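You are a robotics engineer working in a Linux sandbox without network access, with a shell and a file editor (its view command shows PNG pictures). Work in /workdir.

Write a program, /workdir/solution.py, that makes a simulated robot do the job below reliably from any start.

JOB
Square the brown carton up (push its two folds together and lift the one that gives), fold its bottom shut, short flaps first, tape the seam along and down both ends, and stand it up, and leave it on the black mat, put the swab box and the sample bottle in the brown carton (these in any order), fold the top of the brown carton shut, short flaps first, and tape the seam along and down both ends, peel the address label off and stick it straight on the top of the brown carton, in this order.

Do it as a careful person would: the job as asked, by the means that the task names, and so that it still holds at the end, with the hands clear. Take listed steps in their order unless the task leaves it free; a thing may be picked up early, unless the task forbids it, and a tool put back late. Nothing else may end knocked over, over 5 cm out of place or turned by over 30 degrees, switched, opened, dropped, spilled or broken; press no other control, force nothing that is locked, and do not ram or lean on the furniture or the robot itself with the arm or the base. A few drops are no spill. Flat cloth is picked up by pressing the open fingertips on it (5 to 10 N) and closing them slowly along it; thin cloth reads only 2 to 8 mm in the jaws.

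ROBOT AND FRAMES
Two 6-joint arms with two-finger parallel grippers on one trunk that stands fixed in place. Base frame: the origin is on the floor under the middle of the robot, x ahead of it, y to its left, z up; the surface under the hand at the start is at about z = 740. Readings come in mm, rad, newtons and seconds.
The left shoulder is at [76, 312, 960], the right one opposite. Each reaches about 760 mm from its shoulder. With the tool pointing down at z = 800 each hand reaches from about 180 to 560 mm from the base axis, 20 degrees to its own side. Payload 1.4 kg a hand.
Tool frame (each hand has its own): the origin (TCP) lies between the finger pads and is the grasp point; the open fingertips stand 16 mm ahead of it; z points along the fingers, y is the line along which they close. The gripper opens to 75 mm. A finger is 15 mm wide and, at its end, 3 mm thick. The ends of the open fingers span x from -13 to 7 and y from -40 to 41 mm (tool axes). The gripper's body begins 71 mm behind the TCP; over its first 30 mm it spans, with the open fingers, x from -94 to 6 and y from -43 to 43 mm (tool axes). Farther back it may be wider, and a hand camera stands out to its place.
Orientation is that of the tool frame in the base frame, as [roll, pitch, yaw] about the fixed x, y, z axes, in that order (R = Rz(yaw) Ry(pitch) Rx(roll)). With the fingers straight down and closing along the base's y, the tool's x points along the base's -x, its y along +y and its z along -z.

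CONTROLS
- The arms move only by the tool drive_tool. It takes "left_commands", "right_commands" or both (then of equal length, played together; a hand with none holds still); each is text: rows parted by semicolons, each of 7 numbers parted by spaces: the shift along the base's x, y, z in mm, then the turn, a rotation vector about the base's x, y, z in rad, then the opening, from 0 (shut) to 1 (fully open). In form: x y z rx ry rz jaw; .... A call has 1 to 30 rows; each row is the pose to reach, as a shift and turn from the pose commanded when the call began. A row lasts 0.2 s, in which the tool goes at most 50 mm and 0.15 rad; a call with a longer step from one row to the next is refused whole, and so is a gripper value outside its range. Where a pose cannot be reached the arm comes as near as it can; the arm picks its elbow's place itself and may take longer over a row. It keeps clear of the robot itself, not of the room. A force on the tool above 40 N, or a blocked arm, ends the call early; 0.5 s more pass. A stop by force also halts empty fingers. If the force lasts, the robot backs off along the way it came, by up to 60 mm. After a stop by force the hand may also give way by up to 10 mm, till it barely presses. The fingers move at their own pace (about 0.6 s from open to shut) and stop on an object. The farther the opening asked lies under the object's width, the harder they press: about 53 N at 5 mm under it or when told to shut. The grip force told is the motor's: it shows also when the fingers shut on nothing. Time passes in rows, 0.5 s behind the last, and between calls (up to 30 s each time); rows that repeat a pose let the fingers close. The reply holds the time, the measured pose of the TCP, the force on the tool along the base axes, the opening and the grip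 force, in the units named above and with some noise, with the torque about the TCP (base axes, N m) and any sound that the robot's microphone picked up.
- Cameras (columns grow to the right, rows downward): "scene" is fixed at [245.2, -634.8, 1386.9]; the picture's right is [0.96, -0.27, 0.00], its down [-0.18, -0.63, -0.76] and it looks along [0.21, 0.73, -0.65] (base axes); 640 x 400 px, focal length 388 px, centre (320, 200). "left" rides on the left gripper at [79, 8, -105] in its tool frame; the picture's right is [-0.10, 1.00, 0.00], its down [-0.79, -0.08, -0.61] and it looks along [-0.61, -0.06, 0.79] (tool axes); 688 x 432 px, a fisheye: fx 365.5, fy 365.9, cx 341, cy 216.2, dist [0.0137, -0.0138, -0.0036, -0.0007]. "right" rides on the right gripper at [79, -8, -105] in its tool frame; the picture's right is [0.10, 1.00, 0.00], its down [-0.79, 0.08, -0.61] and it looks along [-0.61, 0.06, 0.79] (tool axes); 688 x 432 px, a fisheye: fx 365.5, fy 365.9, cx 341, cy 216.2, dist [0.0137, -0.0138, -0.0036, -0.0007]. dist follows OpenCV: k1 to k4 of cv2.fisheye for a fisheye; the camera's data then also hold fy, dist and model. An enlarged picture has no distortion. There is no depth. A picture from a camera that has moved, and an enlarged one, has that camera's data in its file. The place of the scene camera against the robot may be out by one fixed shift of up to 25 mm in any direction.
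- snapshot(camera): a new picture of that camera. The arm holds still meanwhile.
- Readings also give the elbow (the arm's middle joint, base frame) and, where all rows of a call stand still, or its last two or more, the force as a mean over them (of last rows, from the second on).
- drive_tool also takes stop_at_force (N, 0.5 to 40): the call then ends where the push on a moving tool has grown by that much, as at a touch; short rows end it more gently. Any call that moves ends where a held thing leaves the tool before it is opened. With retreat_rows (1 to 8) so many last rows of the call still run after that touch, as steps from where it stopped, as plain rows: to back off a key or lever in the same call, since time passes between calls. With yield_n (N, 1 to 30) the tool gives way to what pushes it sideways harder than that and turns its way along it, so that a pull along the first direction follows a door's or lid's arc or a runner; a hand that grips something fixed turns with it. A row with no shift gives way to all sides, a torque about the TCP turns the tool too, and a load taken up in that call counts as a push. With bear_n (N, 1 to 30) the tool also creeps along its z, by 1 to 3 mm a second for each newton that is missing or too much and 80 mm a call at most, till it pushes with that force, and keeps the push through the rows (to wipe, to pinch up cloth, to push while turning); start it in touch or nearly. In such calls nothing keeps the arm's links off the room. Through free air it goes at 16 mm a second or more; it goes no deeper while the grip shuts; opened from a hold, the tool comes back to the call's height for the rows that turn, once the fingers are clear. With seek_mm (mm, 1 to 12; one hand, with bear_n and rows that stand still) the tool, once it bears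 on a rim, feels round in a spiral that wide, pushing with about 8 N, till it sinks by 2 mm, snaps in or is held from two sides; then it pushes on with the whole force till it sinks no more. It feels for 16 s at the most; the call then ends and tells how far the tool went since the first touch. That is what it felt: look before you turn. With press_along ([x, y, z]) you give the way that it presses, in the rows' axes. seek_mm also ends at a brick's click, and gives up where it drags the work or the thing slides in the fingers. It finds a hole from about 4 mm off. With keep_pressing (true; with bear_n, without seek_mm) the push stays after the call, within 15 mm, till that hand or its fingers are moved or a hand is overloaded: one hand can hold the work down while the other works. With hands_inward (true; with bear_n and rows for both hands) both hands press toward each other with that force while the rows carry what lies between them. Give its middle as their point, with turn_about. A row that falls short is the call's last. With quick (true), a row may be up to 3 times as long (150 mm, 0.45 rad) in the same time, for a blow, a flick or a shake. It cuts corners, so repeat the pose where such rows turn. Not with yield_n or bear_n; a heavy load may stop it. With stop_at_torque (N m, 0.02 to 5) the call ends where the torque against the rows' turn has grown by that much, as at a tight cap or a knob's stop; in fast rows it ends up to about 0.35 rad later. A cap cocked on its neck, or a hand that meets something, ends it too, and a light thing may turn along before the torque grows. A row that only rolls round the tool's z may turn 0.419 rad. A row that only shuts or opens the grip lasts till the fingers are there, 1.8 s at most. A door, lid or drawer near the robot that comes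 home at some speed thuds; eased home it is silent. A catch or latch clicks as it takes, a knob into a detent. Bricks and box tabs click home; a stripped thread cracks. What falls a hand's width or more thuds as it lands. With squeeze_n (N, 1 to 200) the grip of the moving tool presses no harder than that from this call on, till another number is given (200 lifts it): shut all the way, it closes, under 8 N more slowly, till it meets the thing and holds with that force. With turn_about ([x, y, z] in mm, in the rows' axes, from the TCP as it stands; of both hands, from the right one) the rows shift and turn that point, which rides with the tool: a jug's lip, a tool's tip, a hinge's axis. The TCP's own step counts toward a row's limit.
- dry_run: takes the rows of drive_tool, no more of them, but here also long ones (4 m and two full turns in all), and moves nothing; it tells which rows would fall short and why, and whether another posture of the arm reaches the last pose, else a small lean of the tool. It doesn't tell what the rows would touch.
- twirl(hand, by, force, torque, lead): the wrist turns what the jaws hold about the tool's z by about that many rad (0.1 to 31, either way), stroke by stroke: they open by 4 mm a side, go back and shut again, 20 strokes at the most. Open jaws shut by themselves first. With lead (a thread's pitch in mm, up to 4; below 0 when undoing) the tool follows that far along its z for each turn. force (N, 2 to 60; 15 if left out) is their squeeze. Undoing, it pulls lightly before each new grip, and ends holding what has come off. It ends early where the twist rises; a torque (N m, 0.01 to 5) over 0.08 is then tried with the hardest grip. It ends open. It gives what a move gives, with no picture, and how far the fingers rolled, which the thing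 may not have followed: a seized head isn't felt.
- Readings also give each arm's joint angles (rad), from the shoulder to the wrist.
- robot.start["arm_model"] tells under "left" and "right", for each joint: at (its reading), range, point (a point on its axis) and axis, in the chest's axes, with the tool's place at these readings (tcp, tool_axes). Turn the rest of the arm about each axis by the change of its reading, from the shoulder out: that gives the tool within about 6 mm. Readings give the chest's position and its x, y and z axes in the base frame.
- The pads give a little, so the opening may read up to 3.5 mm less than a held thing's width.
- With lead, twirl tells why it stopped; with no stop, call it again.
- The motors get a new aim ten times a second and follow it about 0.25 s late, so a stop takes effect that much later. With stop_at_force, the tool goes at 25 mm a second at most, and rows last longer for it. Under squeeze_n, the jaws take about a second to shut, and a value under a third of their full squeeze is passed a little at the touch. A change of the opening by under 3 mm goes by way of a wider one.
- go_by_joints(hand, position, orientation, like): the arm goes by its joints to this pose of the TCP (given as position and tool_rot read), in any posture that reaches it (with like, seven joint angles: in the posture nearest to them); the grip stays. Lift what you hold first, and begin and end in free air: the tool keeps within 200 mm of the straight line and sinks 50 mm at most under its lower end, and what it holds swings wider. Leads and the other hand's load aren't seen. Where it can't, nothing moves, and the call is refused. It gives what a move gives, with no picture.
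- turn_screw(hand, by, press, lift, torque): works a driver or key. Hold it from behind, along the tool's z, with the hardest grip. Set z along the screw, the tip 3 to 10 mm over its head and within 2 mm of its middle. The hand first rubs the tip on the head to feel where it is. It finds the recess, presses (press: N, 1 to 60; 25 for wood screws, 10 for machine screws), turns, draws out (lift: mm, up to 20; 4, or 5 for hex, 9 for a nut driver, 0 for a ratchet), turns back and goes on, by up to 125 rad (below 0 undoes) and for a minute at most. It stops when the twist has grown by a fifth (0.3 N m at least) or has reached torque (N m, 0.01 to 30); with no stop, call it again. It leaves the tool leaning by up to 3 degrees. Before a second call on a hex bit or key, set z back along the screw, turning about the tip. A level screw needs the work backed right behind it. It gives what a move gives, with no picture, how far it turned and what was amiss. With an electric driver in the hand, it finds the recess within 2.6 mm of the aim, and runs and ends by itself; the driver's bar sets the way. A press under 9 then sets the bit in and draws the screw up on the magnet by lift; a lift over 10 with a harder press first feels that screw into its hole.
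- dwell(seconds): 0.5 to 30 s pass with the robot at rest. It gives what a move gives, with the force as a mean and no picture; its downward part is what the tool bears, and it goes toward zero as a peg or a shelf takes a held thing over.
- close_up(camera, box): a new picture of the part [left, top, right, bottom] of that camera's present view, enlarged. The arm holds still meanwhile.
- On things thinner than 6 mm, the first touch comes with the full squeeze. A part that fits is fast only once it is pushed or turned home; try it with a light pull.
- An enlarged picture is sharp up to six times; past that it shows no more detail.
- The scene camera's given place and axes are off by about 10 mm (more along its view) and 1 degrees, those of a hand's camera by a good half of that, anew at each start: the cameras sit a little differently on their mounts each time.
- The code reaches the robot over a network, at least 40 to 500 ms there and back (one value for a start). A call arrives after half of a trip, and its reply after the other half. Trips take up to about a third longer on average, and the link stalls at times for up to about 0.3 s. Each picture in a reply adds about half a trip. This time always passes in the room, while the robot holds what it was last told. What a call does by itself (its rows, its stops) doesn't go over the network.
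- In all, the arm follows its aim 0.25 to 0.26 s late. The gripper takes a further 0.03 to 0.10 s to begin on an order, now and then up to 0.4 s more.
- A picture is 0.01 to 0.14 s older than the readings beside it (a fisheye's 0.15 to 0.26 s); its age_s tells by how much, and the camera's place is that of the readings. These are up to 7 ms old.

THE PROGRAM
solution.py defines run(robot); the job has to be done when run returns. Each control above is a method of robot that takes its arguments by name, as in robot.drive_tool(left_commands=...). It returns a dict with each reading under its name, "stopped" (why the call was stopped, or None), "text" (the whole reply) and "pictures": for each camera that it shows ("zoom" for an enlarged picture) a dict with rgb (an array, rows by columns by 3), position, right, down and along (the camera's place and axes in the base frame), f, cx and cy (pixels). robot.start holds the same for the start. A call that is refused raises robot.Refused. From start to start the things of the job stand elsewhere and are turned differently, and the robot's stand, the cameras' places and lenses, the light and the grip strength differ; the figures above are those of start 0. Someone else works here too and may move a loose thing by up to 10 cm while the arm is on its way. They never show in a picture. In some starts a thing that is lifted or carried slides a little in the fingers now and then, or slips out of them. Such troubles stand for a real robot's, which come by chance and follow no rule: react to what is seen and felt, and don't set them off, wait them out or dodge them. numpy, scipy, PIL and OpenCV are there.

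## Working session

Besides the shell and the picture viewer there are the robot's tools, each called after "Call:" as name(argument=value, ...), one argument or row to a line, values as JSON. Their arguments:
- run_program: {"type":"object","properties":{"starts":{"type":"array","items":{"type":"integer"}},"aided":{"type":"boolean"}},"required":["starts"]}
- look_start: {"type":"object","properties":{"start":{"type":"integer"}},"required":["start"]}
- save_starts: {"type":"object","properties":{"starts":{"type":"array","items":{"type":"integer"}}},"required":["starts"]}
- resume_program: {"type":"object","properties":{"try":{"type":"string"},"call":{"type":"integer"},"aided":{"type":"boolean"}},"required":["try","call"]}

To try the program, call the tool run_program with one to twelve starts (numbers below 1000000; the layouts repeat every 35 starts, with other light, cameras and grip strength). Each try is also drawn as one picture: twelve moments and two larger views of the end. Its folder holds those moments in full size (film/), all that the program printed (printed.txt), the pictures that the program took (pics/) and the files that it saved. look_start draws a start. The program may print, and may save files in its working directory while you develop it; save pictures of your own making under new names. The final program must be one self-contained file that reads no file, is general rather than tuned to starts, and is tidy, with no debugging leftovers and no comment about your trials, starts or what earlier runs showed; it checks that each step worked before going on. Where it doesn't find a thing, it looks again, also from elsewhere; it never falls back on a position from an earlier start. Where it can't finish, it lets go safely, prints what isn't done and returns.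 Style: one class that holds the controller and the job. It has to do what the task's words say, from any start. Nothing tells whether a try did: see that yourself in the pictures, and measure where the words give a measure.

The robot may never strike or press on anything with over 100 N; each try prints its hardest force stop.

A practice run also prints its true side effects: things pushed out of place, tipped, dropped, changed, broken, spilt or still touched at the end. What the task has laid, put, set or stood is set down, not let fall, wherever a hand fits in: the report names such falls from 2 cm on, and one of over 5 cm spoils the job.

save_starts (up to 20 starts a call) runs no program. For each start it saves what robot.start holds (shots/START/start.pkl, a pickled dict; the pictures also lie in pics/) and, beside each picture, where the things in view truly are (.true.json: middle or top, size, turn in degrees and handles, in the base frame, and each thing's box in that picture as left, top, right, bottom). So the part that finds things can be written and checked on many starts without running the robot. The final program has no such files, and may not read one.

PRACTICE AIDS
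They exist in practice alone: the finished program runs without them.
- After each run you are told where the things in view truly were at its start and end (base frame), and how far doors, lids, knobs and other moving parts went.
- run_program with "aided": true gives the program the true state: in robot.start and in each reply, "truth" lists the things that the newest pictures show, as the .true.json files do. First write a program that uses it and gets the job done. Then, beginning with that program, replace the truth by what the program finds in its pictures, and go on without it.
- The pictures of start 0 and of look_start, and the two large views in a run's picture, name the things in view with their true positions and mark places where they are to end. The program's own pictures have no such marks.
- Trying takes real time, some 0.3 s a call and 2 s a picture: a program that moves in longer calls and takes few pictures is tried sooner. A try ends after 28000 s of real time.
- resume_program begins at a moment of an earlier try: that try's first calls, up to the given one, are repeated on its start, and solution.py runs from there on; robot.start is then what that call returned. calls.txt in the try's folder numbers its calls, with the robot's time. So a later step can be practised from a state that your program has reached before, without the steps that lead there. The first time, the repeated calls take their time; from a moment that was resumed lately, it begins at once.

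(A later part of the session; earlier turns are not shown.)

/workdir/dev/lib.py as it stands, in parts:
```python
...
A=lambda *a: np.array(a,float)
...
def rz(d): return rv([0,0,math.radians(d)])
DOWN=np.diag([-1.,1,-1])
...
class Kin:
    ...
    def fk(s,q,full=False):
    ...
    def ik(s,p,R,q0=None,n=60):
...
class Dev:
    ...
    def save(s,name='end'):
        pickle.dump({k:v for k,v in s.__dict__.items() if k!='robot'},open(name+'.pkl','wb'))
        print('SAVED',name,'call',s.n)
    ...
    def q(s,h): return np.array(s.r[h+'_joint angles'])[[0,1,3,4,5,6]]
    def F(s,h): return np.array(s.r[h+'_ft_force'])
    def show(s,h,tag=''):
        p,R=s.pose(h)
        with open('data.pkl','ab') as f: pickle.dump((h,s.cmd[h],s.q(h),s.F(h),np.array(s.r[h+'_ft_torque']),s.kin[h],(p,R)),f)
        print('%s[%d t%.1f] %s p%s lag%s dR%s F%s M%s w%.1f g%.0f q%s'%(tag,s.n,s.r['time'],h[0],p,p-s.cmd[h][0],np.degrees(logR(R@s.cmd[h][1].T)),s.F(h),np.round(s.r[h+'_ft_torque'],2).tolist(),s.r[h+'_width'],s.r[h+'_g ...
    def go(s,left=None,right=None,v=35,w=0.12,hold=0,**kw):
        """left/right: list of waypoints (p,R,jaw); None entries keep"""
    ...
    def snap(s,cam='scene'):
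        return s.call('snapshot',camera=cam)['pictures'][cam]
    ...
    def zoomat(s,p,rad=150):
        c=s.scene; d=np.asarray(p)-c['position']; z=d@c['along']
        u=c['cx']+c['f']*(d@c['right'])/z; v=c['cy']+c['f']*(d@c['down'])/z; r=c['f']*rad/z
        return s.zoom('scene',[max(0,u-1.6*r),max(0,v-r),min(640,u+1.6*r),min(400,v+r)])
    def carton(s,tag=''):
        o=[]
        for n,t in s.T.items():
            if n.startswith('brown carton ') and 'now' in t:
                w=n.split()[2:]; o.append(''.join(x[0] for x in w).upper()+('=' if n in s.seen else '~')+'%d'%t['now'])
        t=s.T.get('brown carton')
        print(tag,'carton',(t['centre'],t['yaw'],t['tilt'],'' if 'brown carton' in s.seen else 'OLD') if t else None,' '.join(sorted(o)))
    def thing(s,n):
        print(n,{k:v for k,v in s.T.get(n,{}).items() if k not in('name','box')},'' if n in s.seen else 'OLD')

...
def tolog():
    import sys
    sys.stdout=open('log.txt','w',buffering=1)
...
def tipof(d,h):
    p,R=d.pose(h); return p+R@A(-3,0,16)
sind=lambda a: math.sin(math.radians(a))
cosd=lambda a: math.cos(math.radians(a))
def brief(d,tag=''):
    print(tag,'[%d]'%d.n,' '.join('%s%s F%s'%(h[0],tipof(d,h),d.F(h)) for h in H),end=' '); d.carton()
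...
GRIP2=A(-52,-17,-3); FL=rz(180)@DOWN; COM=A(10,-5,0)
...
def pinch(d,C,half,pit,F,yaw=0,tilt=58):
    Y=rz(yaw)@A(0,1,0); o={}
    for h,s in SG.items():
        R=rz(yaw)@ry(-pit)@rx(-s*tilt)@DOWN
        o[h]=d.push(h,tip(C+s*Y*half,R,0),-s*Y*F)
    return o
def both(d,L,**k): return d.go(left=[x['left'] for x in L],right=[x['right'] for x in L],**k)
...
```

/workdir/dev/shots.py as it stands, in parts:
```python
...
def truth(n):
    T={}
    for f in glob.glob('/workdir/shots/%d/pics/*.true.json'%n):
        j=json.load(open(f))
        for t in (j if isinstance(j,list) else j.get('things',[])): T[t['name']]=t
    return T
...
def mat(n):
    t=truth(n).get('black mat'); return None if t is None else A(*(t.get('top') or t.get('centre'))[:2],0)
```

```bash
cd /workdir; for r in 032 033 036 037 041 042; do echo "=== $r"; cat runs/${r}_start3/solution.py; done
```

```text
=== 032
import sys; sys.path.insert(0,'/workdir/dev')
from geo import *
def run(robot):
    tolog()
    d=Dev(robot,'/workdir/runs/029_start3/short.pkl')
    C=A(420,-19.5,914.5); r=54
    RS={'right':ry(-15)@rx(38)@DOWN,'left':ry(-45)@rx(-25)@DOWN}
    SD={'left':-1,'right':1}
    tab={h:np.array([touch(C+A(s*71.5,0,0),A(s,0,0),a,r,RS[h])[0] for a in range(0,101,5)]) for h,s in SD.items()}
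    def at(h,a): return A(*[np.interp(a,np.arange(0,101,5),tab[h][:,k]) for k in range(3)])
    def nrm(h,a): return A(SD[h]*cosd(a),0,sind(a))
    def lf(h,a,F,off=0): return d.push(h,(at(h,a)+nrm(h,a)*off,RS[h],0),-nrm(h,a)*F)
    def meas(h):
        p,R=d.pose(h); p=p+R@A(1.5,0,16)-RS[h]@A(1.5,0,16)
        aa=np.arange(0,100); return aa[np.argmin([np.linalg.norm(at(h,a)-p) for a in aa])]
    d.go(left=[tip(C+A(-35,70,95),ry(-20)@rx(-30)@DOWN),tip(C+A(-95,60,95),RS['left']),lf('left',0,0,20)],right=[tip(C+A(-35,-70,95),ry(-15)@rx(35)@DOWN),tip(C+A(105,0,90),RS['right']),lf('right',0,0,18)])
    d.go(v=6,**{h:lf(h,0,0) for h in H}); brief(d)
    F={h:2. for h in H}; a=0
    for i in range(22):
        m={h:meas(h) for h in H}
        for h in H: F[h]=float(np.clip(F[h]+.15*(a-m[h]),0,14))
        if min(m.values())>=87: break
        a=min(90,min(m.values())+12)
        d.go(v=7,hold=1,**{h:lf(h,a,F[h]) for h in H})
        print('a',a,[meas(h) for h in H],np.round(list(F.values()),1),[wristF(d,h) for h in H]); brief(d)
    d.zoomat(C,150)
    d.call('dwell',seconds=6); brief(d); d.save('long')
=== 033
import sys; sys.path.insert(0,'/workdir/dev')
from geo import *
def run(robot):
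    tolog()
    d=Dev(robot,'/workdir/runs/032_start3/long.pkl')
    C=A(418,-21,914.5); r=54
    RS={'right':ry(-15)@rx(38)@DOWN,'left':ry(-45)@rx(-25)@DOWN}
    SD={'left':-1,'right':1}
    def lf(h,a,F,off=0):
        n=A(SD[h]*cosd(a),0,sind(a))
        return d.push(h,(touch(C+A(SD[h]*71.5,0,0),A(SD[h],0,0),a,r,RS[h])[0]+n*off,RS[h],0),-n*F)
    d.go(v=7,left=lf('left',90,10),hold=20); brief(d)
    d.go(v=7,**{h:[lf(h,a,0,3) for a in(75,60,45,35)] for h in H}); brief(d,'back')
    d.go(right=[(lf('right',35,0,3)[0]+A(0,0,45),None,0),(A(400,-200,980),ry(-15)@DOWN,1)],left=[(lf('left',35,0,3)[0]+A(-10,20,45),None,0)]); brief(d)
    RH=rz(-90)@ry(-45)@DOWN
    d.go(left=[tip(C+A(0,0,70),RH,.9)],hold=2); brief(d); d.snap('left')
    d.go(left=[tip(C+A(0,0,3),RH,.9),d.push('left',tip(C+A(0,0,3),RH,.9),(0,0,-20))],v=8,hold=2); brief(d)
    d.save('held')
    G=rz(10); C=A(414,-296,769)
    p=C+G@A(-75,-17,-3); R=G@DOWN
    d.go(right=[(p+A(0,0,160),R,.7),(p+A(0,0,40),R,.7)])
    d.go(right=(p,R,.7),v=15,hold=2); d.go(right=(p,R,0),hold=6)
    G=rz(72); C=A(440,-330,769); p2=C+G@A(-75,-17,-3); R2=G@DOWN
    d.go(right=[(p+A(0,0,70),R,0),(p2+A(0,0,70),R2,0),(p2+A(0,0,15),R2,0)])
    d.go(right=(p2,R2,0),v=5,hold=2); d.go(right=(p2,R2,.7),hold=3); d.thing('red tape gun')
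    p3=C+G@GRIP2; R3=G@FL
    d.go(right=[(p2+A(0,0,110),R2,.7),(p2+A(0,0,110),DOWN,.7),(p3+A(0,0,110),R3,.7),(p3+A(0,0,40),R3,.7)])
    d.go(right=(p3,R3,.7),v=15,hold=2); d.go(right=(p3,R3,0),hold=6); d.thing('red tape gun')
    d.go(right=(p3+A(0,0,60),R3,0),v=15,hold=2)
    k=d.kin['right']; tgt=gun2(d,(418,-170,880),Gof(90,62)); q1,e=k.ik(tgt[0],tgt[1],A(.3,.5,1.6,-.8,1.5,0)); print(q1,e)
    d.go(right=(p3+A(0,0,200),R3,0)); q0=d.q('right')
    way=[k.fk(q0+(q1-q0)*f)+(0,) for f in np.linspace(0,1,9)[1:]]
    for w in way: print(w[0],w[0]-(w[1]@FL.T)@(GRIP2-ROLLER))
    d.go(right=way,hold=2); d.show('right'); d.thing('red tape gun'); print(roller2(d)); brief(d)
    d.zoomat((418,-90,900),180); d.snap('left'); d.snap('right')
    d.save('hang')
=== 036
import sys; sys.path.insert(0,'/workdir/dev')
from geo import *
def run(robot):
    tolog()
    d=Dev(robot,'/workdir/runs/033_start3/hang.pkl')
    C=A(414,-21,916); G=Gof(90,62); E=C[1]-103.5; Y=A(0,1,0); X=414
    RH=rz(-90)@ry(-45)@DOWN
    d.go(left=d.push('left',tip(C+A(2,0,0),RH,.9),(0,0,-25)),v=5)
    roll(d,(X,E-25,865),G); st(d,'near')
    for F in(1,2,3,4,5,6):
        roll(d,(X,E-12.5,862),G,(0,F,0),Y,v=5,hold=3); st(d,'press %d'%F)
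        r=roll(d,(X,E-12.5,880),G,(0,F,0),Y,v=5); st(d,'up')
        if 'heard: rip' in r['text']: break
    d.save('stuck')
    for z in(895,910):
        roll(d,(X,E-12.5,z),G,(0,F,1),Y,v=5); st(d,'up')
    for a in(30,60):
        n=A(0,-cosd(a),sind(a)); t=A(0,sind(a),cosd(a))
        roll(d,A(X,E,914)+n*12.5,G,-n*F+t*2,n,v=5); st(d,'edge')
    for y,f in ((5,3),(20,6),(40,10),(60,12)):
        roll(d,(X,E+y,926),G,(0,2,-f),Z,v=7); st(d,'top')
    d.zoomat((X,E,890),90)
    d.save('ontop')
    d.go(left=[tip(C+A(0,0,25),RH,.9)],v=8); st(d,'let go')
    d.go(left=[tip(C+A(0,150,80),RH,.9),tip(A(280,260,960),rz(-70)@ry(-30)@DOWN,.9)]); st(d,'away')
    for y,phi in ((90,75),(120,88),(150,100),(175,110),(195,115)):
        roll(d,(X,E+y,926),Gof(90,phi),(0,2,-10),Z,v=10); st(d,'top')
    d.snap('left'); d.zoomat((X,0,890),120)
    d.save('farend')
=== 037
import sys; sys.path.insert(0,'/workdir/dev')
from geo import *
def run(robot):
    tolog()
    d=Dev(robot,'/workdir/runs/036_start3/stuck.pkl')
    C=A(414,-21,916); G=Gof(90,62); E=C[1]-103.5; Y=A(0,1,0); X=414; E2=E+207
    RH=rz(-90)@ry(-45)@DOWN
    roll(d,(X,E-12.5,903),G,(0,5,1),Y,v=5); st(d,'up')
    roll(d,(X,E-12.5,915),G,(0,0,2),Y,v=5); st(d,'up')
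    roll(d,(X,E-10,935),G,(0,0,2),v=5); st(d,'up')
    roll(d,(X,E+18,935),G,(0,2,0),v=5); st(d,'over')
    for y,f in ((22,5),(45,6)):
        roll(d,(X,E+y,924),G,(0,2,-f),Z,v=7); st(d,'top')
    d.save('ontop')
    d.go(left=[tip(C+A(0,0,25),RH,.9)],v=8); st(d,'let go')
    d.go(left=[tip(C+A(0,150,80),RH,.9),tip(A(280,260,960),rz(-70)@ry(-30)@DOWN,.9)]); st(d,'away')
    for y,phi in ((75,75),(105,90),(135,105),(165,120),(190,130)):
        roll(d,(X,E+y,924),Gof(90,phi),(0,2,-7),Z,v=10); st(d,'top')
    d.snap('left')
    d.save('farend')
    G=Gof(90,136)
    roll(d,(X,E+195,928),G,(0,2,0),v=7); st(d,'light')
    roll(d,(X,E2+18,928),G,(0,2,0),v=7); st(d,'past')
    for z in(915,900,885,870,855):
        roll(d,(X,E2+18,z),G,(0,0,-2),v=7); st(d,'down')
    d.snap('left')
    d.save('down')
=== 041
import sys; sys.path.insert(0,'/workdir/dev')
from geo import *
def run(robot):
    tolog()
    d=Dev(robot,'/workdir/runs/038_start3/past.pkl'); d.strict=0
    C=A(414,-21,916); E=C[1]-103.5; Y=A(0,1,0); X=414; E2=E+207
    G=Gof(90,138); d.gb=d.gb+A(0,5,0); RL=rz(-38)@ry(-38)@DOWN
    roll(d,(X,E2+19,905),G,(0,0,-2),v=4,gain=.4); st(d,'down')
    W=[pol(40,300,1000,35),pol(30,330,1250,85),pol(-42,330,1270,85),pol(-42,440,1220,80),pol(-42,478,1080,65),tip(C+Z*40,RL)]
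    d.go(left=W); st(d,'left'); 
    d.go(left=[tip(C,RL),d.push('left',tip(C,RL,0),(0,0,-20))],v=8,hold=2); d.show('left'); st(d,'held')
    d.zoomat(C+Z*80,250); d.save('held')
    for z in(903,890,876,862):
        roll(d,(X,E2+12,z),G,(0,-5.5,-2),Y,v=5,gain=.5); st(d,'down')
    roll(d,(X,E2+20,870),G,v=5,gain=.5); st(d,'off')
    d.go(left=W[::-1][:4]); d.save('down')
    for phi in(128,122,116,110):
        r=roll(d,(X,E2+20,872),Gof(90,phi),v=7,gain=.4); st(d,'cut %d'%phi)
        if 'snap' in r['text']: break
    G=Gof(90,110)
    roll(d,(X,E2+60,880),G); st(d,'off')
    roll(d,(X,E2+50,960),G); st(d,'off')
    d.go(right=gunway(d,(X,-200,990),Gof(90,80))); st(d,'off')
    d.save('cut')
    p=lookat(d,'left',A(414,E2,890),A(340,240,960))
    d.go(left=[pol(-20,300,1100,50),p]); d.snap('left'); d.zoomat(A(X,E,900),70)
=== 042
import sys; sys.path.insert(0,'/workdir/dev')
from geo import *
def run(robot):
    tolog()
    d=Dev(robot,'/workdir/runs/041_start3/down.pkl'); d.strict=0
    X=414; st(d,'now'); c=d.T['brown carton']['centre']; E2=c[1]+103.5; X=c[0]+71.5
    d.go(left=[pol(-42,300,1320,90),pol(30,300,1320,90),pol(40,300,1000,35)])
    roll(d,(X,E2+32,874),Gof(90,130),v=7,gain=.6); st(d,'off')
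    roll(d,(X,E2+32,874),Gof(90,112),v=7,gain=.6); st(d,'off')
    for y in(28,24,20,16,12,8):
        r=roll(d,(X,E2+y,874),Gof(90,112),v=4,gain=.4); st(d,'cut %d'%y)
        if 'snap' in r['text']: break
    G=Gof(90,105)
    roll(d,(X,E2+50,880),G); st(d,'off')
    roll(d,(X,E2+50,960),G); st(d,'off')
    d.go(right=gunway(d,(X,-200,990),Gof(90,80))); st(d,'off')
    d.save('cut')
    p=lookat(d,'left',A(414,E2,890),A(340,220,960))
    d.go(left=[p]); d.snap('left')
    R=rz(-90)@ry(-40)@DOWN
    d.go(left=[pol(0,300,1050,35),tip(A(500,170,960),rz(-30)@ry(-30)@DOWN,1),tip(A(530,215,900),rz(-15)@ry(-35)@DOWN,1)]); d.snap('left'); other(d,('brown','black','green','blue','red t'))
```

```bash
cd /workdir; cat runs/043_start3/solution.py; cat runs/043_start3/log.txt | cut -c1-300; ls runs/043_start3/pics; python3 -c "
import json
for t in json.load(open('shots/3/pics/000_scene.true.json')) if 0 else []: print(t)
"; cat dev/shots.py; ls shots/3 shots/3/pics
```

```text
import sys; sys.path.insert(0,'/workdir/dev')
from geo import *
def run(robot):
    tolog()
    d=Dev(robot,'/workdir/runs/042_start3/cut.pkl'); d.strict=0
    d.zoomat(A(690,-95,830),75); d.zoomat(A(530,275,800),60)
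    d.go(left=[pol(0,300,1050,35,1),tip(A(470,275,900),ry(-45)@DOWN,1)]); d.snap('left'); hz(d,'left',A(510,275,815),60)
    for yaw in(-20,0,20):
      for t in(45,60,75):
        for s in(90,-90):
            print(yaw,t,s,[round(float(solve('left',*tip(P,rz(y)@ry(-t)@DOWN@rz(s))[:2])[0]),2) for P,y in((A(430,325,815),yaw),(A(630,120,815),yaw),(A(410,0,850),-90),(A(500,-100,850),-90))])
-20 45 90 [0.14, 0.51, -0.42, -0.32]
-20 45 -90 [0.57, 0.59, 0.83, 0.59]
-20 60 90 [0.18, 0.51, -0.34, -0.2]
-20 60 -90 [0.41, 0.56, 0.59, 0.65]
-20 75 90 [-0.74, 0.44, -0.09, 0.06]
-20 75 -90 [0.0, 0.46, 0.37, 0.47]
0 45 90 [0.36, 0.83, -0.42, -0.32]
0 45 -90 [0.39, 0.27, 0.83, 0.59]
0 60 90 [0.18, 0.75, -0.34, -0.2]
0 60 -90 [0.22, 0.32, 0.59, 0.65]
0 75 90 [-0.91, 0.59, -0.09, 0.06]
0 75 -90 [-0.68, 0.4, 0.37, 0.47]
20 45 90 [0.49, 0.97, -0.42, -0.32]
20 45 -90 [0.3, -0.1, 0.83, 0.59]
20 60 90 [0.32, 0.78, -0.34, -0.2]
20 60 -90 [0.16, 0.02, 0.59, 0.65]
20 75 90 [-0.25, 0.64, -0.09, 0.06]
20 75 -90 [-0.95, 0.22, 0.37, 0.47]
217_zoom.json
217_zoom.png
218_zoom.json
218_zoom.png
220_left.json
220_left.png
221_zoom.json
221_zoom.png
import sys,glob; sys.path.insert(0,'/workdir/dev')
from rect import *
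def truth(n):
    T={}
    for f in glob.glob('/workdir/shots/%d/pics/*.true.json'%n):
        j=json.load(open(f))
        for t in (j if isinstance(j,list) else j.get('things',[])): T[t['name']]=t
    return T
def cam(n,c='scene'): return json.load(open('/workdir/shots/%d/pics/000_%s.json'%(n,c)))
def img(n,c='scene'): return cv2.imread('/workdir/shots/%d/pics/000_%s.png'%(n,c))
def mat(n):
    t=truth(n).get('black mat'); return None if t is None else A(*(t.get('top') or t.get('centre'))[:2],0)
shots/3:
pics
start.pkl

shots/3/pics:
000_left.json
000_left.png
000_left.true.json
000_right.json
000_right.png
000_right.true.json
000_scene.json
000_scene.png
000_scene.true.json
```

```bash
cd /workdir; python3 -c "
import sys; sys.path.insert(0,'dev')
from shots import *
T=truth(3)
for k,v in (T.items() if isinstance(T,dict) else enumerate(T)): print(k,v)
"; C=2 S=1 K=4 N=1 ./last
```

```text
brown carton {'name': 'brown carton', 'centre': [380.0, 70.0, 744.0], 'size': [200.0, 101.0, 4.0], 'yaw': -90.0, 'tilt': 0, 'foot_top_z': [742.0, 745.0], 'box': [130, 71, 289, 170]}
black mat {'name': 'black mat', 'top': [385.0, 0.0, 742.0], 'size': [390.0, 290.0], 'yaw': -90.0}
swab box {'name': 'swab box', 'centre': [307.0, 259.0, 760.0], 'size': [105.0, 45.0, 40.0], 'yaw': 50.0, 'tilt': 0, 'foot_top_z': [740.0, 780.0], 'box': [292, -9, 431, 104]}
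brown carton inside {'name': 'brown carton inside', 'top': [335.0, 70.0, 815.0], 'size': [188.0, 128.0], 'yaw': -90.0}
sample bottle {'name': 'sample bottle', 'centre': [425.0, 329.0, 777.0], 'size': [46.0, 46.0, 74.0], 'yaw': 29.0, 'tilt': 0, 'foot_top_z': [740.0, 814.0], 'box': [412, 128, 469, 201]}
address label {'name': 'address label', 'centre': [540.0, 275.0, 815.0], 'size': [76.0, 114.0, 0.0], 'yaw': -90.0, 'tilt': 0, 'foot_top_z': [814.0, 816.0], 'box': [354, 234, 429, 307]}
brown carton back bottom flap {'name': 'brown carton back bottom flap', 'centre': [294.0, -70.0, 753.0], 'handles': [[266.0, -102.0, 753.0]], 'moves': 'turns', 'axis': [0.0, -1.0, 0.0], 'pivot': [329.0, -70.0, 753.0], 'now': 0.0, 'shut_open': [90.0, 0.0], 'box': [-4, 32, 146, 141]}
brown carton front bottom flap {'name': 'brown carton front bottom flap', 'centre': [294.0, 70.0, 744.0], 'handles': [[266.0, 102.0, 744.0]], 'moves': 'turns', 'axis': [0.0, 1.0, 0.0], 'pivot': [329.0, 70.0, 744.0], 'now': 0.0, 'shut_open': [90.0, 0.0], 'box': [71, 1, 270, 110]}
brown carton right bottom flap {'name': 'brown carton right bottom flap', 'centre': [298.0, -100.0, 746.0], 'handles': [[270.0, -78.0, 745.0]], 'moves': 'turns', 'axis': [0.0, 1.0, -0.03], 'pivot': [333.0, -100.0, 746.0], 'now': -0.0, 'shut_open': [90.0, 0.0]}
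brown carton left bottom flap {'name': 'brown carton left bottom flap', 'centre': [298.0, 100.0, 750.0], 'handles': [[270.0, 78.0, 751.0]], 'moves': 'turns', 'axis': [0.0, -1.0, 0.03], 'pivot': [333.0, 100.0, 750.0], 'now': 0.0, 'shut_open': [90.0, 0.0], 'box': [111, 5, 271, 108]}
brown carton back wall {'name': 'brown carton back wall', 'centre': [380.0, -70.0, 753.0], 'moves': 'turns', 'axis': [-1.0, 0.0, 0.0], 'pivot': [380.0, -170.0, 751.0], 'now': 178.0, 'shut_open': [90.0, 0.0], 'box': [17, 95, 174, 200]}
brown carton right wall {'name': 'brown carton right wall', 'centre': [380.0, -100.0, 746.0], 'moves': 'turns', 'axis': [-1.0, 0.0, 0.0], 'pivot': [380.0, -30.0, 745.0], 'now': 2.0, 'shut_open': [90.0, 0.0]}
brown carton left wall {'name': 'brown carton left wall', 'centre': [380.0, 100.0, 750.0], 'moves': 'turns', 'axis': [-1.0, 0.0, 0.0], 'pivot': [380.0, 30.0, 751.0], 'now': 2.0, 'shut_open': [90.0, 0.0], 'box': [134, 77, 288, 180]}
brown carton back top flap {'name': 'brown carton back top flap', 'centre': [466.0, -70.0, 753.0], 'handles': [[494.0, -70.0, 753.0]], 'moves': 'turns', 'axis': [0.0, 1.0, 0.0], 'pivot': [431.0, -70.0, 753.0], 'now': 0.0, 'shut_open': [90.0, 0.0], 'box': [55, 181, 186, 239]}
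brown carton left top flap {'name': 'brown carton left top flap', 'centre': [462.0, 100.0, 750.0], 'handles': [[490.0, 100.0, 750.0]], 'moves': 'turns', 'axis': [0.0, 1.0, -0.03], 'pivot': [427.0, 100.0, 750.0], 'now': 0.0, 'shut_open': [90.0, 0.0], 'box': [168, 163, 293, 226]}
brown carton right top flap {'name': 'brown carton right top flap', 'centre': [462.0, -100.0, 746.0], 'handles': [[490.0, -100.0, 746.0]], 'moves': 'turns', 'axis': [0.0, -1.0, 0.03], 'pivot': [427.0, -100.0, 746.0], 'now': -0.0, 'shut_open': [90.0, 0.0]}
/workdir/runs/043_start3
20 75 -90 [-0.95, 0.22, 0.37, 0.47]
```

View /workdir/view/a.png

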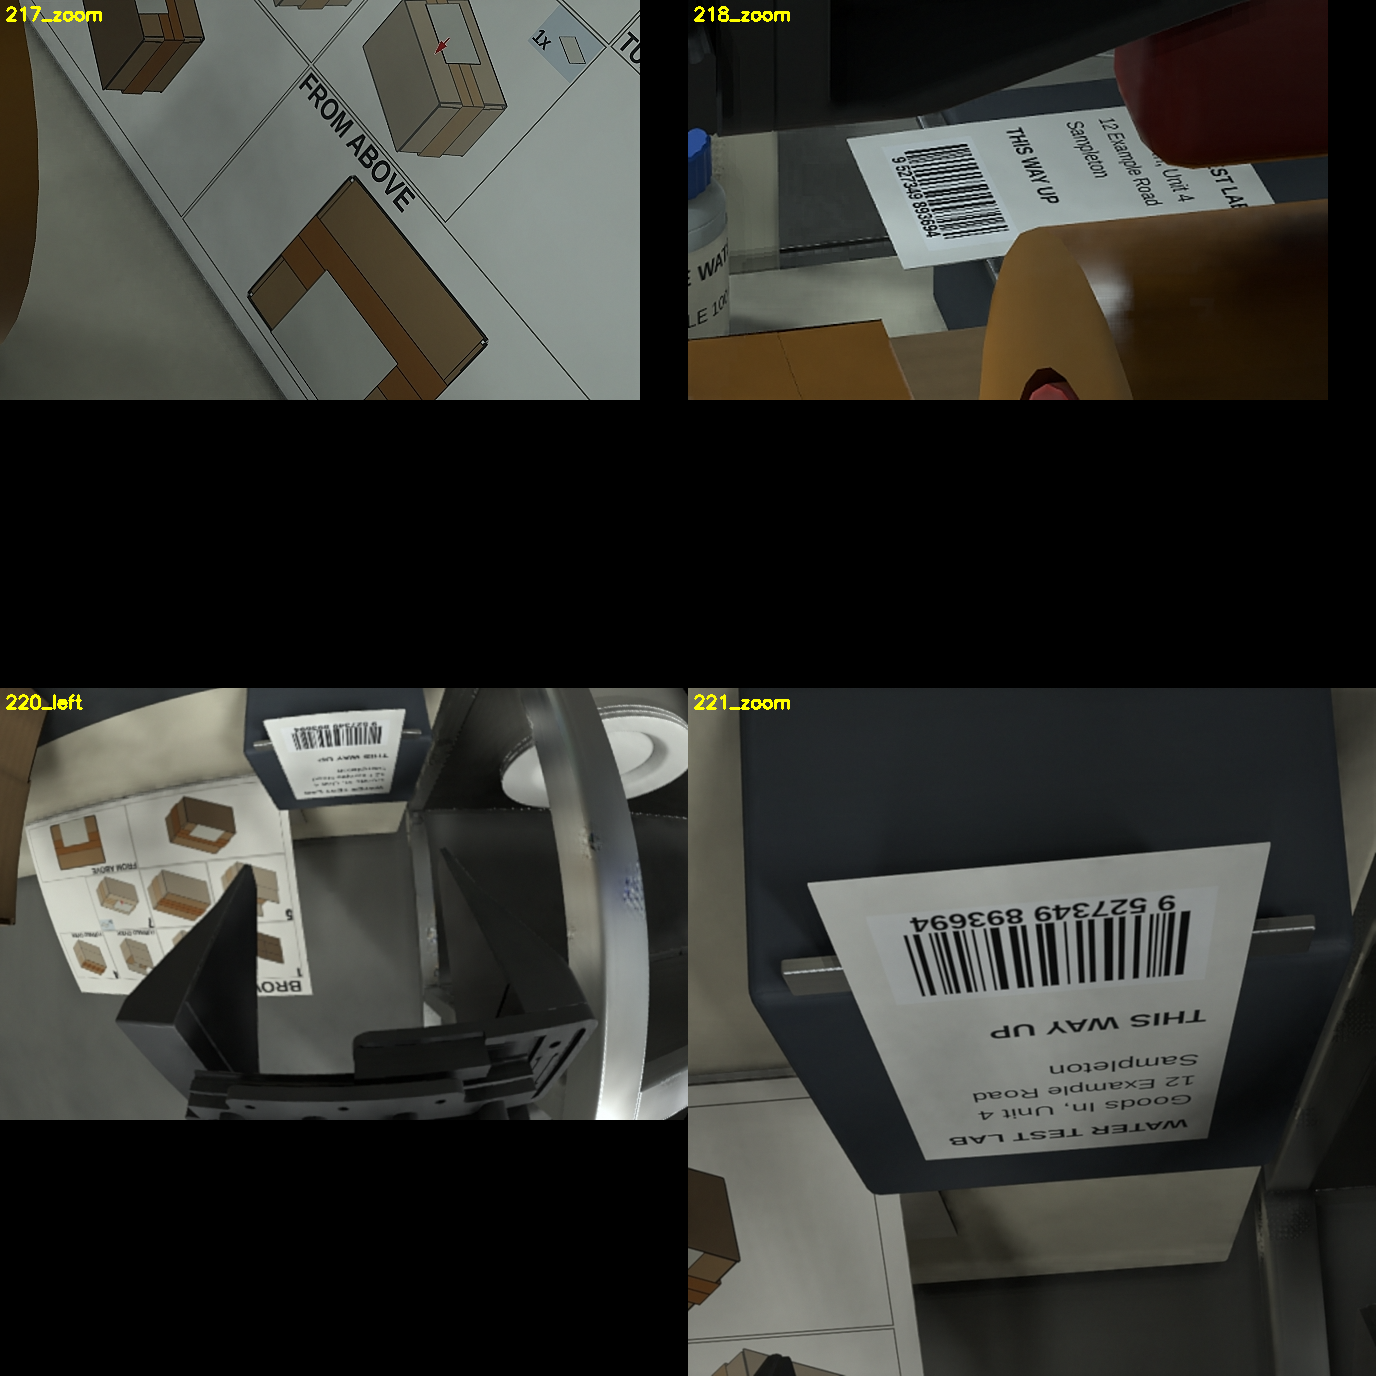

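```bash
cd /workdir; cat > solution.py <<'E'
import sys; sys.path.insert(0,'/workdir/dev')
from geo import *
def run(robot):
    tolog()
    d=Dev(robot,'/workdir/runs/042_start3/cut.pkl'); d.strict=0
    G=rz(72); C=A(440,-330,769); p3=C+G@GRIP2; R3=G@FL
    k=d.kin['right']; q0=d.q('right'); q1,e=k.ik(p3+A(0,0,200),R3,A(0,.5,1.6,.5,1.57,1.5)); print(q1,e)
    d.go(right=[k.fk(q0+(q1-q0)*f)+(0,) for f in np.linspace(0,1,9)[1:]]+[(p3+A(0,0,30),R3,0)],hold=1); d.show('right'); d.thing('red tape gun')
    d.go(right=(p3,R3,0),v=5,hold=2); d.show('right'); d.thing('red tape gun')
    d.go(right=(p3,R3,.7),hold=3); d.go(right=[(p3+A(0,0,150),R3,.7),(A(380,-260,980),DOWN,0)]); d.thing('red tape gun')
    d.snap(); d.carton()
    C=A(411,-43,861)
    both(d,[pinch(d,C+A(0,0,110),135,20,0),pinch(d,C+A(0,0,30),128,55,0),pinch(d,C,118,55,0)]); brief(d)
    both(d,[pinch(d,C,103,55,0),pinch(d,C,103,55,7)],v=6,hold=2); brief(d)
    E=A(420,-20,0); L=[]
    for f in np.linspace(0,1,10):
        th=90-80*f; z=742+121*sind(th)+73*cosd(th)+12
        L.append(pinch(d,A(*(C+(E-C)*f)[:2],z),103,55-80*f,7))
    both(d,L,v=15,w=.08,hold=1); brief(d); d.zoomat(E+Z*860,170)
    both(d,[pinch(d,E+Z*815,103,-30,7)],v=5,hold=2); brief(d)
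    both(d,[pinch(d,E+Z*815,103,-30,0),pinch(d,E+Z*815,120,-30,0)],v=8,hold=2); brief(d); d.zoomat(E+Z*860,170)
    C=E+Z*815
    both(d,[pinch(d,C,120,55,0)]); both(d,[pinch(d,C,103,55,0),pinch(d,C,103,55,7)],v=6,hold=2); brief(d)
    E=A(400,-30,0); L=[]
    for f in np.linspace(0,1,10):
        th=80*f; z=742+54*sind(th)+73*cosd(th)+12
        L.append(pinch(d,A(*(C+(E-C)*f)[:2],z),103,55-th,7))
    both(d,L,v=15,w=.08,hold=1); brief(d); d.zoomat(E+Z*860,170)
    both(d,[pinch(d,E+Z*795,103,-30,7)],v=5,hold=2); brief(d)
    both(d,[pinch(d,E+Z*795,103,-30,0),pinch(d,E+Z*795,125,-30,0)],v=8,hold=2); brief(d); d.zoomat(E+Z*860,170)
    for n in d.T:
        if 'top flap' in n or 'wall' in n or 'inside' in n: print(n,d.T[n].get('centre'),d.T[n].get('pivot'))
    d.save('upright')
E
```

```text
(no output)
```

Call:
resume_program(
  try="runs/042_start3",
  call=164,
  aided=true,
)

```text
start 3: the program ran to its end; ended at 502 s after 19 calls; force stops 0; side effects: lab label feed is still touched; tape gun is still touched; picture: runs/044_start3/film.png
truly, at the start (base frame, mm): brown carton middle [380.0, 70.0, 744.0], turned -90.0 degrees; black mat top [385.0, 0.0, 742.0], turned -90.0 degrees; swab box middle [307.0, 259.0, 760.0], turned 50.0 degrees; brown carton inside top [335.0, 70.0, 815.0], turned -90.0 degrees; sample bottle middle [425.0, 329.0, 777.0], turned 29.0 degrees; address label middle [540.0, 275.0, 815.0], turned -90.0 degrees; brown carton back bottom flap middle [294.0, -70.0, 753.0], turned to 0.0 degrees (shut 90.0, open 0.0); brown carton front bottom flap middle [294.0, 70.0, 744.0], turned to 0.0 degrees (shut 90.0, open 0.0); brown carton right bottom flap middle [298.0, -100.0, 746.0], turned to -0.0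 degrees (shut 90.0, open 0.0); brown carton left bottom flap middle [298.0, 100.0, 750.0], turned to 0.0 degrees (shut 90.0, open 0.0); brown carton back wall middle [380.0, -70.0, 753.0], turned to 178.0 degrees (shut 90.0, open 0.0); brown carton right wall middle [380.0, -100.0, 746.0], turned to 2.0 degrees (shut 90.0, open 0.0); brown carton left wall middle [380.0, 100.0, 750.0], turned to 2.0 degrees (shut 90.0, open 0.0); brown carton back top flap middle [466.0, -70.0, 753.0], turned to 0.0 degrees (shut 90.0, open 0.0); brown carton left top flap middle [462.0, 100.0, 750.0], turned to 0.0 degrees (shut 90.0, open 0.0); brown carton right top flap middle [462.0, -100.0, 746.0], turned to -0.0 degrees (shut 90.0, open 0.0)
truly, at the end (base frame, mm): brown carton middle [392.0, -31.0, 887.0], turned -90.0 degrees; swab box middle [296.0, 265.0, 760.0], turned 43.0 degrees; sample bottle middle [425.0, 329.0, 777.0], turned 29.0 degrees; address label middle [540.0, 275.0, 815.0], turned -90.0 degrees; brown carton right wall middle [393.0, -134.0, 816.0], turned to 88.7 degrees (shut 90.0, open 0.0); brown carton right bottom flap middle [435.0, -98.0, 815.0], turned to 96.3 degrees (shut 90.0, open 0.0); brown carton left top flap middle [309.0, 69.0, 815.0], turned to 1.0 degrees (shut 90.0, open 0.0); brown carton right top flap middle [310.0, -134.0, 816.0], turned to 0.2 degrees (shut 90.0, open 0.0); brown carton back bottom flap middle [443.0, -33.0, 779.0], turned to 89.7 degrees (shut 90.0, open 0.0); brown carton front bottom flap middle [442.0, -30.0, 852.0], turned to 90.7 degrees (shut 90.0, open 0.0); red tape gun middle [438.0, -356.0, 769.0], turned 69.0 degrees; brown carton back top flap middle [306.0, -34.0, 744.0], turned to 0.5 degrees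 (shut 90.0, open 0.0); brown carton front top flap middle [306.0, -31.0, 884.0], turned to 4.8 degrees (shut 90.0, open 0.0); label feeder middle [566.0, 275.0, 777.0], turned -90.0 degrees; carton leaflet middle [779.0, 0.0, 873.0], turned -90.0 degrees
truly, parts that move: brown carton back bottom flap turns from 90 (shut) to 0 (open) degrees: 0 at the start, 0 to 89.9 on the way, 89.7 at the end; brown carton front bottom flap turns from 90 (shut) to 0 (open) degrees: 0 at the start, 0 to 90.8 on the way, 90.7 at the end; brown carton right bottom flap turns from 90 (shut) to 0 (open) degrees: -0 at the start, -0 to 97.7 on the way, 96.3 at the end; brown carton left bottom flap turns from 90 (shut) to 0 (open) degrees: 0 at the start, 0 to 0 on the way, 0 at the end; brown carton back wall turns from 90 (shut) to 0 (open) degrees: 178 at the start, 91.3 to 178 on the way, 91.3 at the end; brown carton right wall turns from 90 (shut) to 0 (open) degrees: 2 at the start, 2 to 88.7 on the way, 88.7 at the end; brown carton left wall turns from 90 (shut) to 0 (open) degrees: 2 at the start, 2 to 2 on the way, 2 at the end; brown carton back top flap turns from 90 (shut) to 0 (open) degrees: 0 at the start, -0.1 to 0.5 on the way, 0.5 at the end
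```

```bash
cd /workdir; C=2 S=0.8 K=4 ./last
```

```text
/workdir/runs/044_start3
[-0.3  0.5  1.3  1.4  1.6  1.6] 0.01300573256900004
[165 t460.2] r p[ 438.8 -399.3  799.4] lag[ -1.3 -14.6   3.4] dR[-0.6  0.5  6. ] F[-0.3 -0.5 -2.9] M[-0.34, 0.04, -0.01] w22.0 g53 q[-0.36, 0.65, 1.7, 0.8, 1.58, 1.42]
red tape gun {'centre': [431.0, -342.0, 798.0], 'size': [307.0, 125.0, 58.0], 'yaw': 79.0, 'tilt': 2, 'foot_top_z': [764.0, 833.0], 'handles': [[430.0, -437.0, 802.0]]} 
[166 t462.5] r p[ 439.6 -396.3  769.6] lag[ -0.5 -11.6   3.6] dR[0.3 0.3 5.9] F[-2.4  1.  -0.7] M[-0.08, 0.07, 0.0] w22.0 g53 q[-0.36, 0.72, 1.72, 0.71, 1.57, 1.42]
red tape gun {'centre': [432.0, -339.0, 770.0], 'size': [307.0, 125.0, 58.0], 'yaw': 78.0, 'tilt': 1, 'foot_top_z': [738.0, 802.0], 'handles': [[431.0, -434.0, 772.0]]} 
red tape gun {'centre': [433.0, -340.0, 769.0], 'size': [307.0, 125.0, 58.0], 'yaw': 78.0, 'tilt': 0, 'foot_top_z': [740.0, 798.0], 'handles': [[431.0, -435.0, 769.0]]} 
 carton ([339.0, -42.0, 863.0], -90.0, 90, '') BBF=89 BTF=0 BW~91 FBF=90 FTF=5 LBF~99 LTF~1 LW~88 RBF=97 RTF=0 RW=88
 [170] l[408.6  77.4 858.7] F[0.2 0.9 1.6] r[ 411.2 -169.2  867.7] F[-0.5 -0.6  2.2]  carton ([339.0, -42.0, 863.0], -90.0, 90, '') BBF=89 BTF=0 BW~91 FBF=90 FTF=5 LBF~99 LTF~1 LW~88 RBF=97 RTF=0 RW=8
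 [171] l[405.7  57.3 861.7] F[-2.7  3.7  0.4] r[ 405.6 -150.1  869.3] F[ 1.9 -4.  -2.1]  carton ([338.0, -45.0, 863.0], -90.0, 90, '') BBF=89 BTF=0 BW~91 FBF=90 FTF=4 LBF~99 LTF~1 LW~88 RBF=97 RTF=0 R
 [172] l[417.9  80.6 849. ] F[ 0.   3.3 -0.8] r[ 420.5 -127.7  855.1] F[-4.8 -3.5  1.2]  carton ([398.0, -21.0, 910.0], -90.0, 170, '') BBF=89 BTF=0 BW~91 FBF=90 FTF=4 LBF~99 LTF~1 LW~88 RBF=96 RTF=0 
 [174] l[418.3  79.2 825.4] F[-3.3  4.6  3.9] r[ 419.7 -128.   826.7] F[-4.8 -3.8  4.1]  carton ([409.0, -23.0, 887.0], -90.0, 180, '') BBF=89 BTF=0 BW~91 FBF=90 FTF=4 LBF~99 LTF~1 LW~88 RBF=96 RTF=0 
 [175] l[418.7 101.2 814.8] F[-2.8 -0.8  0.8] r[ 419.5 -147.4  823. ] F[-3.   1.3  0.8]  carton ([409.0, -22.0, 887.0], -90.0, 180, '') BBF=89 BTF=0 BW~91 FBF=90 FTF=4 LBF~99 LTF~1 LW~88 RBF=96 RTF=0 
 [178] l[417.9  80.3 821. ] F[-0.5  3.8  0.8] r[ 415.9 -126.9  822.2] F[ 0.  -3.9 -2.6]  carton ([408.0, -22.0, 888.0], -90.0, 180, '') BBF=89 BTF=0 BW~91 FBF=90 FTF=4 LBF~99 LTF=1 LW~88 RBF=96 RTF=0 
 [179] l[398.6  71.  827.8] F[-2.3  4.7  3.6] r[ 401.2 -135.8  834.9] F[-1.3 -3.5  4.3]  carton ([393.0, -31.0, 887.0], -90.0, 180, '') BBF=89 BTF=0 BW~91 FBF=90 FTF=4 LBF~99 LTF=1 LW~88 RBF=96 RTF=0 
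   [181] the left forearm leant on something, up to 8 N
 [181] l[398.2  69.5 811.1] F[1.7 9.5 6. ] r[ 399.4 -136.5  820.4] F[-2.9 -7.9 12.2]  carton ([392.0, -32.0, 887.0], -90.0, 180, '') BBF=89 BTF=0 BW~91 FBF=90 FTF=4 LBF~99 LTF~1 LW~88 RBF=96 RTF=0 RW=
   [182] the left forearm leant on something, up to 21 N
 [182] l[400.7  92.3 797.1] F[-1.  -5.5  4.9] r[ 400.7 -161.5  802.6] F[-2.3  1.   1. ]  carton ([392.0, -31.0, 887.0], -90.0, 180, '') BBF=89 BTF=0 BW~91 FBF=90 FTF=4 LBF~99 LTF~1 LW~88 RBF=96 RTF=0 
brown carton inside None None
brown carton back wall [483.0, -46.0, 863.0] [480.0, -146.0, 863.0]
brown carton right wall [393.0, -134.0, 816.0] [393.0, -131.0, 886.0]
brown carton left wall [412.0, 58.0, 863.0] [481.0, 54.0, 863.0]
brown carton back top flap [306.0, -34.0, 744.0] [341.0, -34.0, 744.0]
brown carton left top flap [309.0, 69.0, 815.0] [345.0, 69.0, 815.0]
brown carton right top flap [310.0, -134.0, 816.0] [346.0, -134.0, 816.0]
brown carton front top flap [306.0, -31.0, 884.0] [341.0, -31.0, 887.0]
SAVED upright call 183
```

View /workdir/view/a.png

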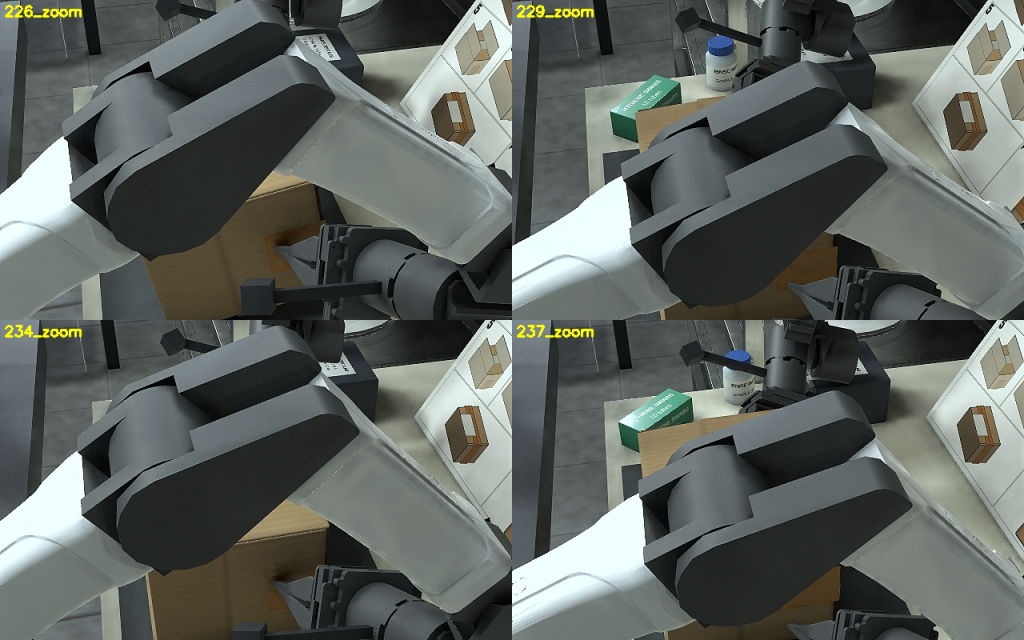

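```bash
cd /workdir
python3 - <<'E'
import sys; sys.path.insert(0,'dev')
from shots import *
for n in range(35):
    T=truth(n); M=mat(n)
    if M is None: print(n,'nomat'); continue
    s='%2d mat %4d %4d'%(n,M[0],M[1])
    for k,nm in(('brown carton','C'),('swab box','S'),('sample bottle','B'),('address label','L'),('red tape gun','G')):
        t=T.get(k)
        s+=' | %s %4d %4d %4d'%(nm,t['centre'][0]-M[0],t['centre'][1]-M[1],t['yaw']) if t else ' | %s      -        '%nm
    print(s)
E
```

```text
 0 mat  435  -50 | C  -53  -37  -94 | S   30  284   28 | B -113  254  -44 | L  156  280  -86 | G      -        
 1 mat  435  -50 | C  -65   45  -90 | S   46  273  -66 | B  -47  295   81 | L  171  278  -96 | G      -        
 2 mat  485    0 | C      -         | S  -37  270 -179 | B -127  228  -94 | L  155  275  -90 | G   29 -296   10
 3 mat  385    0 | C   -5   70  -90 | S  -78  259   50 | B   40  329   29 | L  155  275  -90 | G      -        
 4 mat  435  -50 | C    0  -17  -32 | S   22  265  145 | B -110  288  128 | L  175  250  -69 | G   23 -293   10
 5 mat  435  -50 | C   21   22  -64 | S   57  274   73 | B  -50  263    8 | L  146  280  -93 | G   46 -293   12
 6 mat  335    0 | C  -14   80  -84 | S   18  259  -20 | B -114  312 -179 | L  191  285  -92 | G      -        
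 7 mat  385    0 | C   17   -6  -91 | S   -6  278  112 | B -134  243  -80 | L  179  248  -73 | G   81 -333    0
 8 mat  435    0 | C   -5   70  -90 | S   68  287   88 | B  -72  324   83 | L  155  275  -90 | G      -        
 9 mat  435  -50 | C    2   11  -91 | S   43  270 -127 | B  -69  270  110 | L  155  275  -90 | G   29 -298   11
10 mat  485    0 | C  -29   59  -69 | S   64  243    3 | B -103  289  124 | L  168  289  -90 | G   48 -293   12
11 mat  485  -50 | C   24    9 -118 | S   19  286  103 | B  -67  307 -122 | L  133  281  -97 | G      -        
12 mat  485 -100 | C   13   17  -78 | S -113  177  -97 | B    0  278 -139 | L  142  279 -101 | G      -        
13 mat  435  -50 | C   10   15  -81 | S   29  282  136 | B  -70  264  -14 | L  162  274  -92 | G      -        
14 mat  385  -50 | C   22   38  -57 | S   57  267   22 | B  -75  264  122 | L  165  279  -90 | G   43 -319    4
15 mat  485    0 | C  -58  -36  -81 | S   19  291 -150 | B -101  235   72 | L  150  279  -91 | G      -        
16 mat  535 -150 | C    5  -53 -116 | S    7  315  166 | B  -50  229 -141 | L  170  263 -101 | G      -        
17 mat  435    0 | C   -9   51  -79 | S -116  285  -91 | B    0  338   79 | L  134  278 -110 | G      -        
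18 mat  335  -50 | C   22   23  -99 | S   32  273    3 | B  -89  270   87 | L  191  261  -89 | G   29 -296   10
19 mat  485 -100 | C    0   39  -78 | S   71  261   86 | B  -28  289   78 | L  159  272  -97 | G      -        
20 mat  435  -50 | C   -7   23  -68 | S  -35  301   17 | B   66  228  -93 | L  184  263 -105 | G   46 -321    4
21 mat  435   50 | C   -5   70  -90 | S   41  244 -137 | B -136  285   43 | L  155  275  -90 | G   29 -296   10
22 mat  385    0 | C   -5   70  -90 | S   -2  231 -176 | B -129  332 -107 | L  155  275  -90 | G      -        
23 mat  435  -50 | C   36   59  -65 | S   41  272  102 | B -111  260 -165 | L  138  286  -90 | G   58 -316    5
24 mat  385   50 | C   14   40  -98 | S   14  274   91 | B  -69  256 -113 | L  103  281  -88 | G  110 -324    3
25 mat  485 -150 | C  -32   25  -79 | S  -58  295 -136 | B  174   94 -168 | L  119  270 -102 | G      -        
26 mat  335  -50 | C    8   -5   26 | S   26  263   72 | B  -83  322 -164 | L  134  283  -91 | G   27 -302    8
27 mat  435  -50 | C   39   24  -79 | S   31  288 -100 | B  -93  296    4 | L  125  272 -101 | G   29 -300   10
28 mat  435   50 | C   -5   70  -90 | S  -76  283    9 | B   51  320  -50 | L  155  275  -90 | G      -        
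29 mat  385  -50 | C   11   60 -107 | S   57  275  -18 | B  -70  277 -132 | L  169  273  -88 | G      -        
30 mat  435  -50 | C   26   39 -104 | S   27  291   83 | B -121  261  -89 | L  130  275  -98 | G      -        
31 mat  335   50 | C  -10   14  -89 | S   85  298  -89 | B -104  302 -145 | L  184  256  -81 | G   36 -298   14
32 mat  485    0 | C      -         | S  -15  242 -171 | B  192  172  -76 | L  155  275  -90 | G   29 -296   10
33 mat  485 -100 | C   -5   70  -90 | S   17  292 -168 | B -105  338  -66 | L  155  275  -90 | G      -        
34 mat  485   50 | C      -         | S   25  278  146 | B  -96  269 -112 | L  150  278  -87 | G   38 -318    6
```

```bash
cd /workdir; cat > solution.py <<'E'
import sys; sys.path.insert(0,'/workdir/dev')
from geo import *
def run(robot):
    tolog()
    d=Dev(robot,'/workdir/runs/042_start3/cut.pkl'); d.strict=0
    G=rz(72); C=A(440,-330,769); p3=C+G@GRIP2; R3=G@FL
    k=d.kin['right']; q0=d.q('right'); q1,e=k.ik(p3+A(0,0,200),R3,A(0,.5,1.6,.5,1.57,1.5))
    d.go(right=[k.fk(q0+(q1-q0)*f)+(0,) for f in np.linspace(0,1,9)[1:]]+[(p3+A(0,0,30),R3,0)],hold=1)
    d.go(right=(p3,R3,0),v=5,hold=2)
    d.go(right=(p3,R3,.7),hold=3); d.go(right=[(p3+A(0,0,150),R3,.7),(A(380,-260,980),DOWN,0)])
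    d.save('gundown')
    def P(C,half,pit,F): return pinch(d,C,half,pit,F,tilt=38)
    def br(t=''):
        c=d.T['brown carton']; print(t,d.n,tipof(d,'left'),tipof(d,'right'),d.F('left'),d.F('right'),c['centre'],c['yaw'],c['tilt'],'brown carton' in d.seen)
    def turn(C,E,top):
        both(d,[P(C,122,45,0)],hold=1); both(d,[P(C,103,45,0),P(C,103,45,8)],v=6,hold=2); br('pinch')
        for f in (.25,.5,.75,1):
            both(d,[P(A(*(C+(E-C)*f)[:2],np.interp(f,[0,.5,1],[C[2],top,E[2]+15])),103,45-60*f,8)],v=12,w=.08,hold=1); br(f)
        both(d,[P(E-Z*3,103,-15,8)],v=5,hold=2); br('down')
        both(d,[P(E,103,-15,0),P(E,122,-15,0)],v=8,hold=2); br('off'); d.zoomat(E,170)
    C=A(411-40,-43,856)
    both(d,[P(C+A(0,0,110),135,20,0)])
    turn(C,A(430,-20,855),895)
    t=d.T['brown carton']['centre']
    turn(A(t[0]-35,t[1],815),A(400,0,830),865)
    both(d,[P(A(400,0,960),150,0,0)]); d.snap()
    for n in d.T:
        if 'top flap' in n or 'wall' in n or 'inside' in n: print(n,d.T[n].get('centre'),d.T[n].get('pivot'))
    d.save('upright')
E
```

```text
(no output)
```

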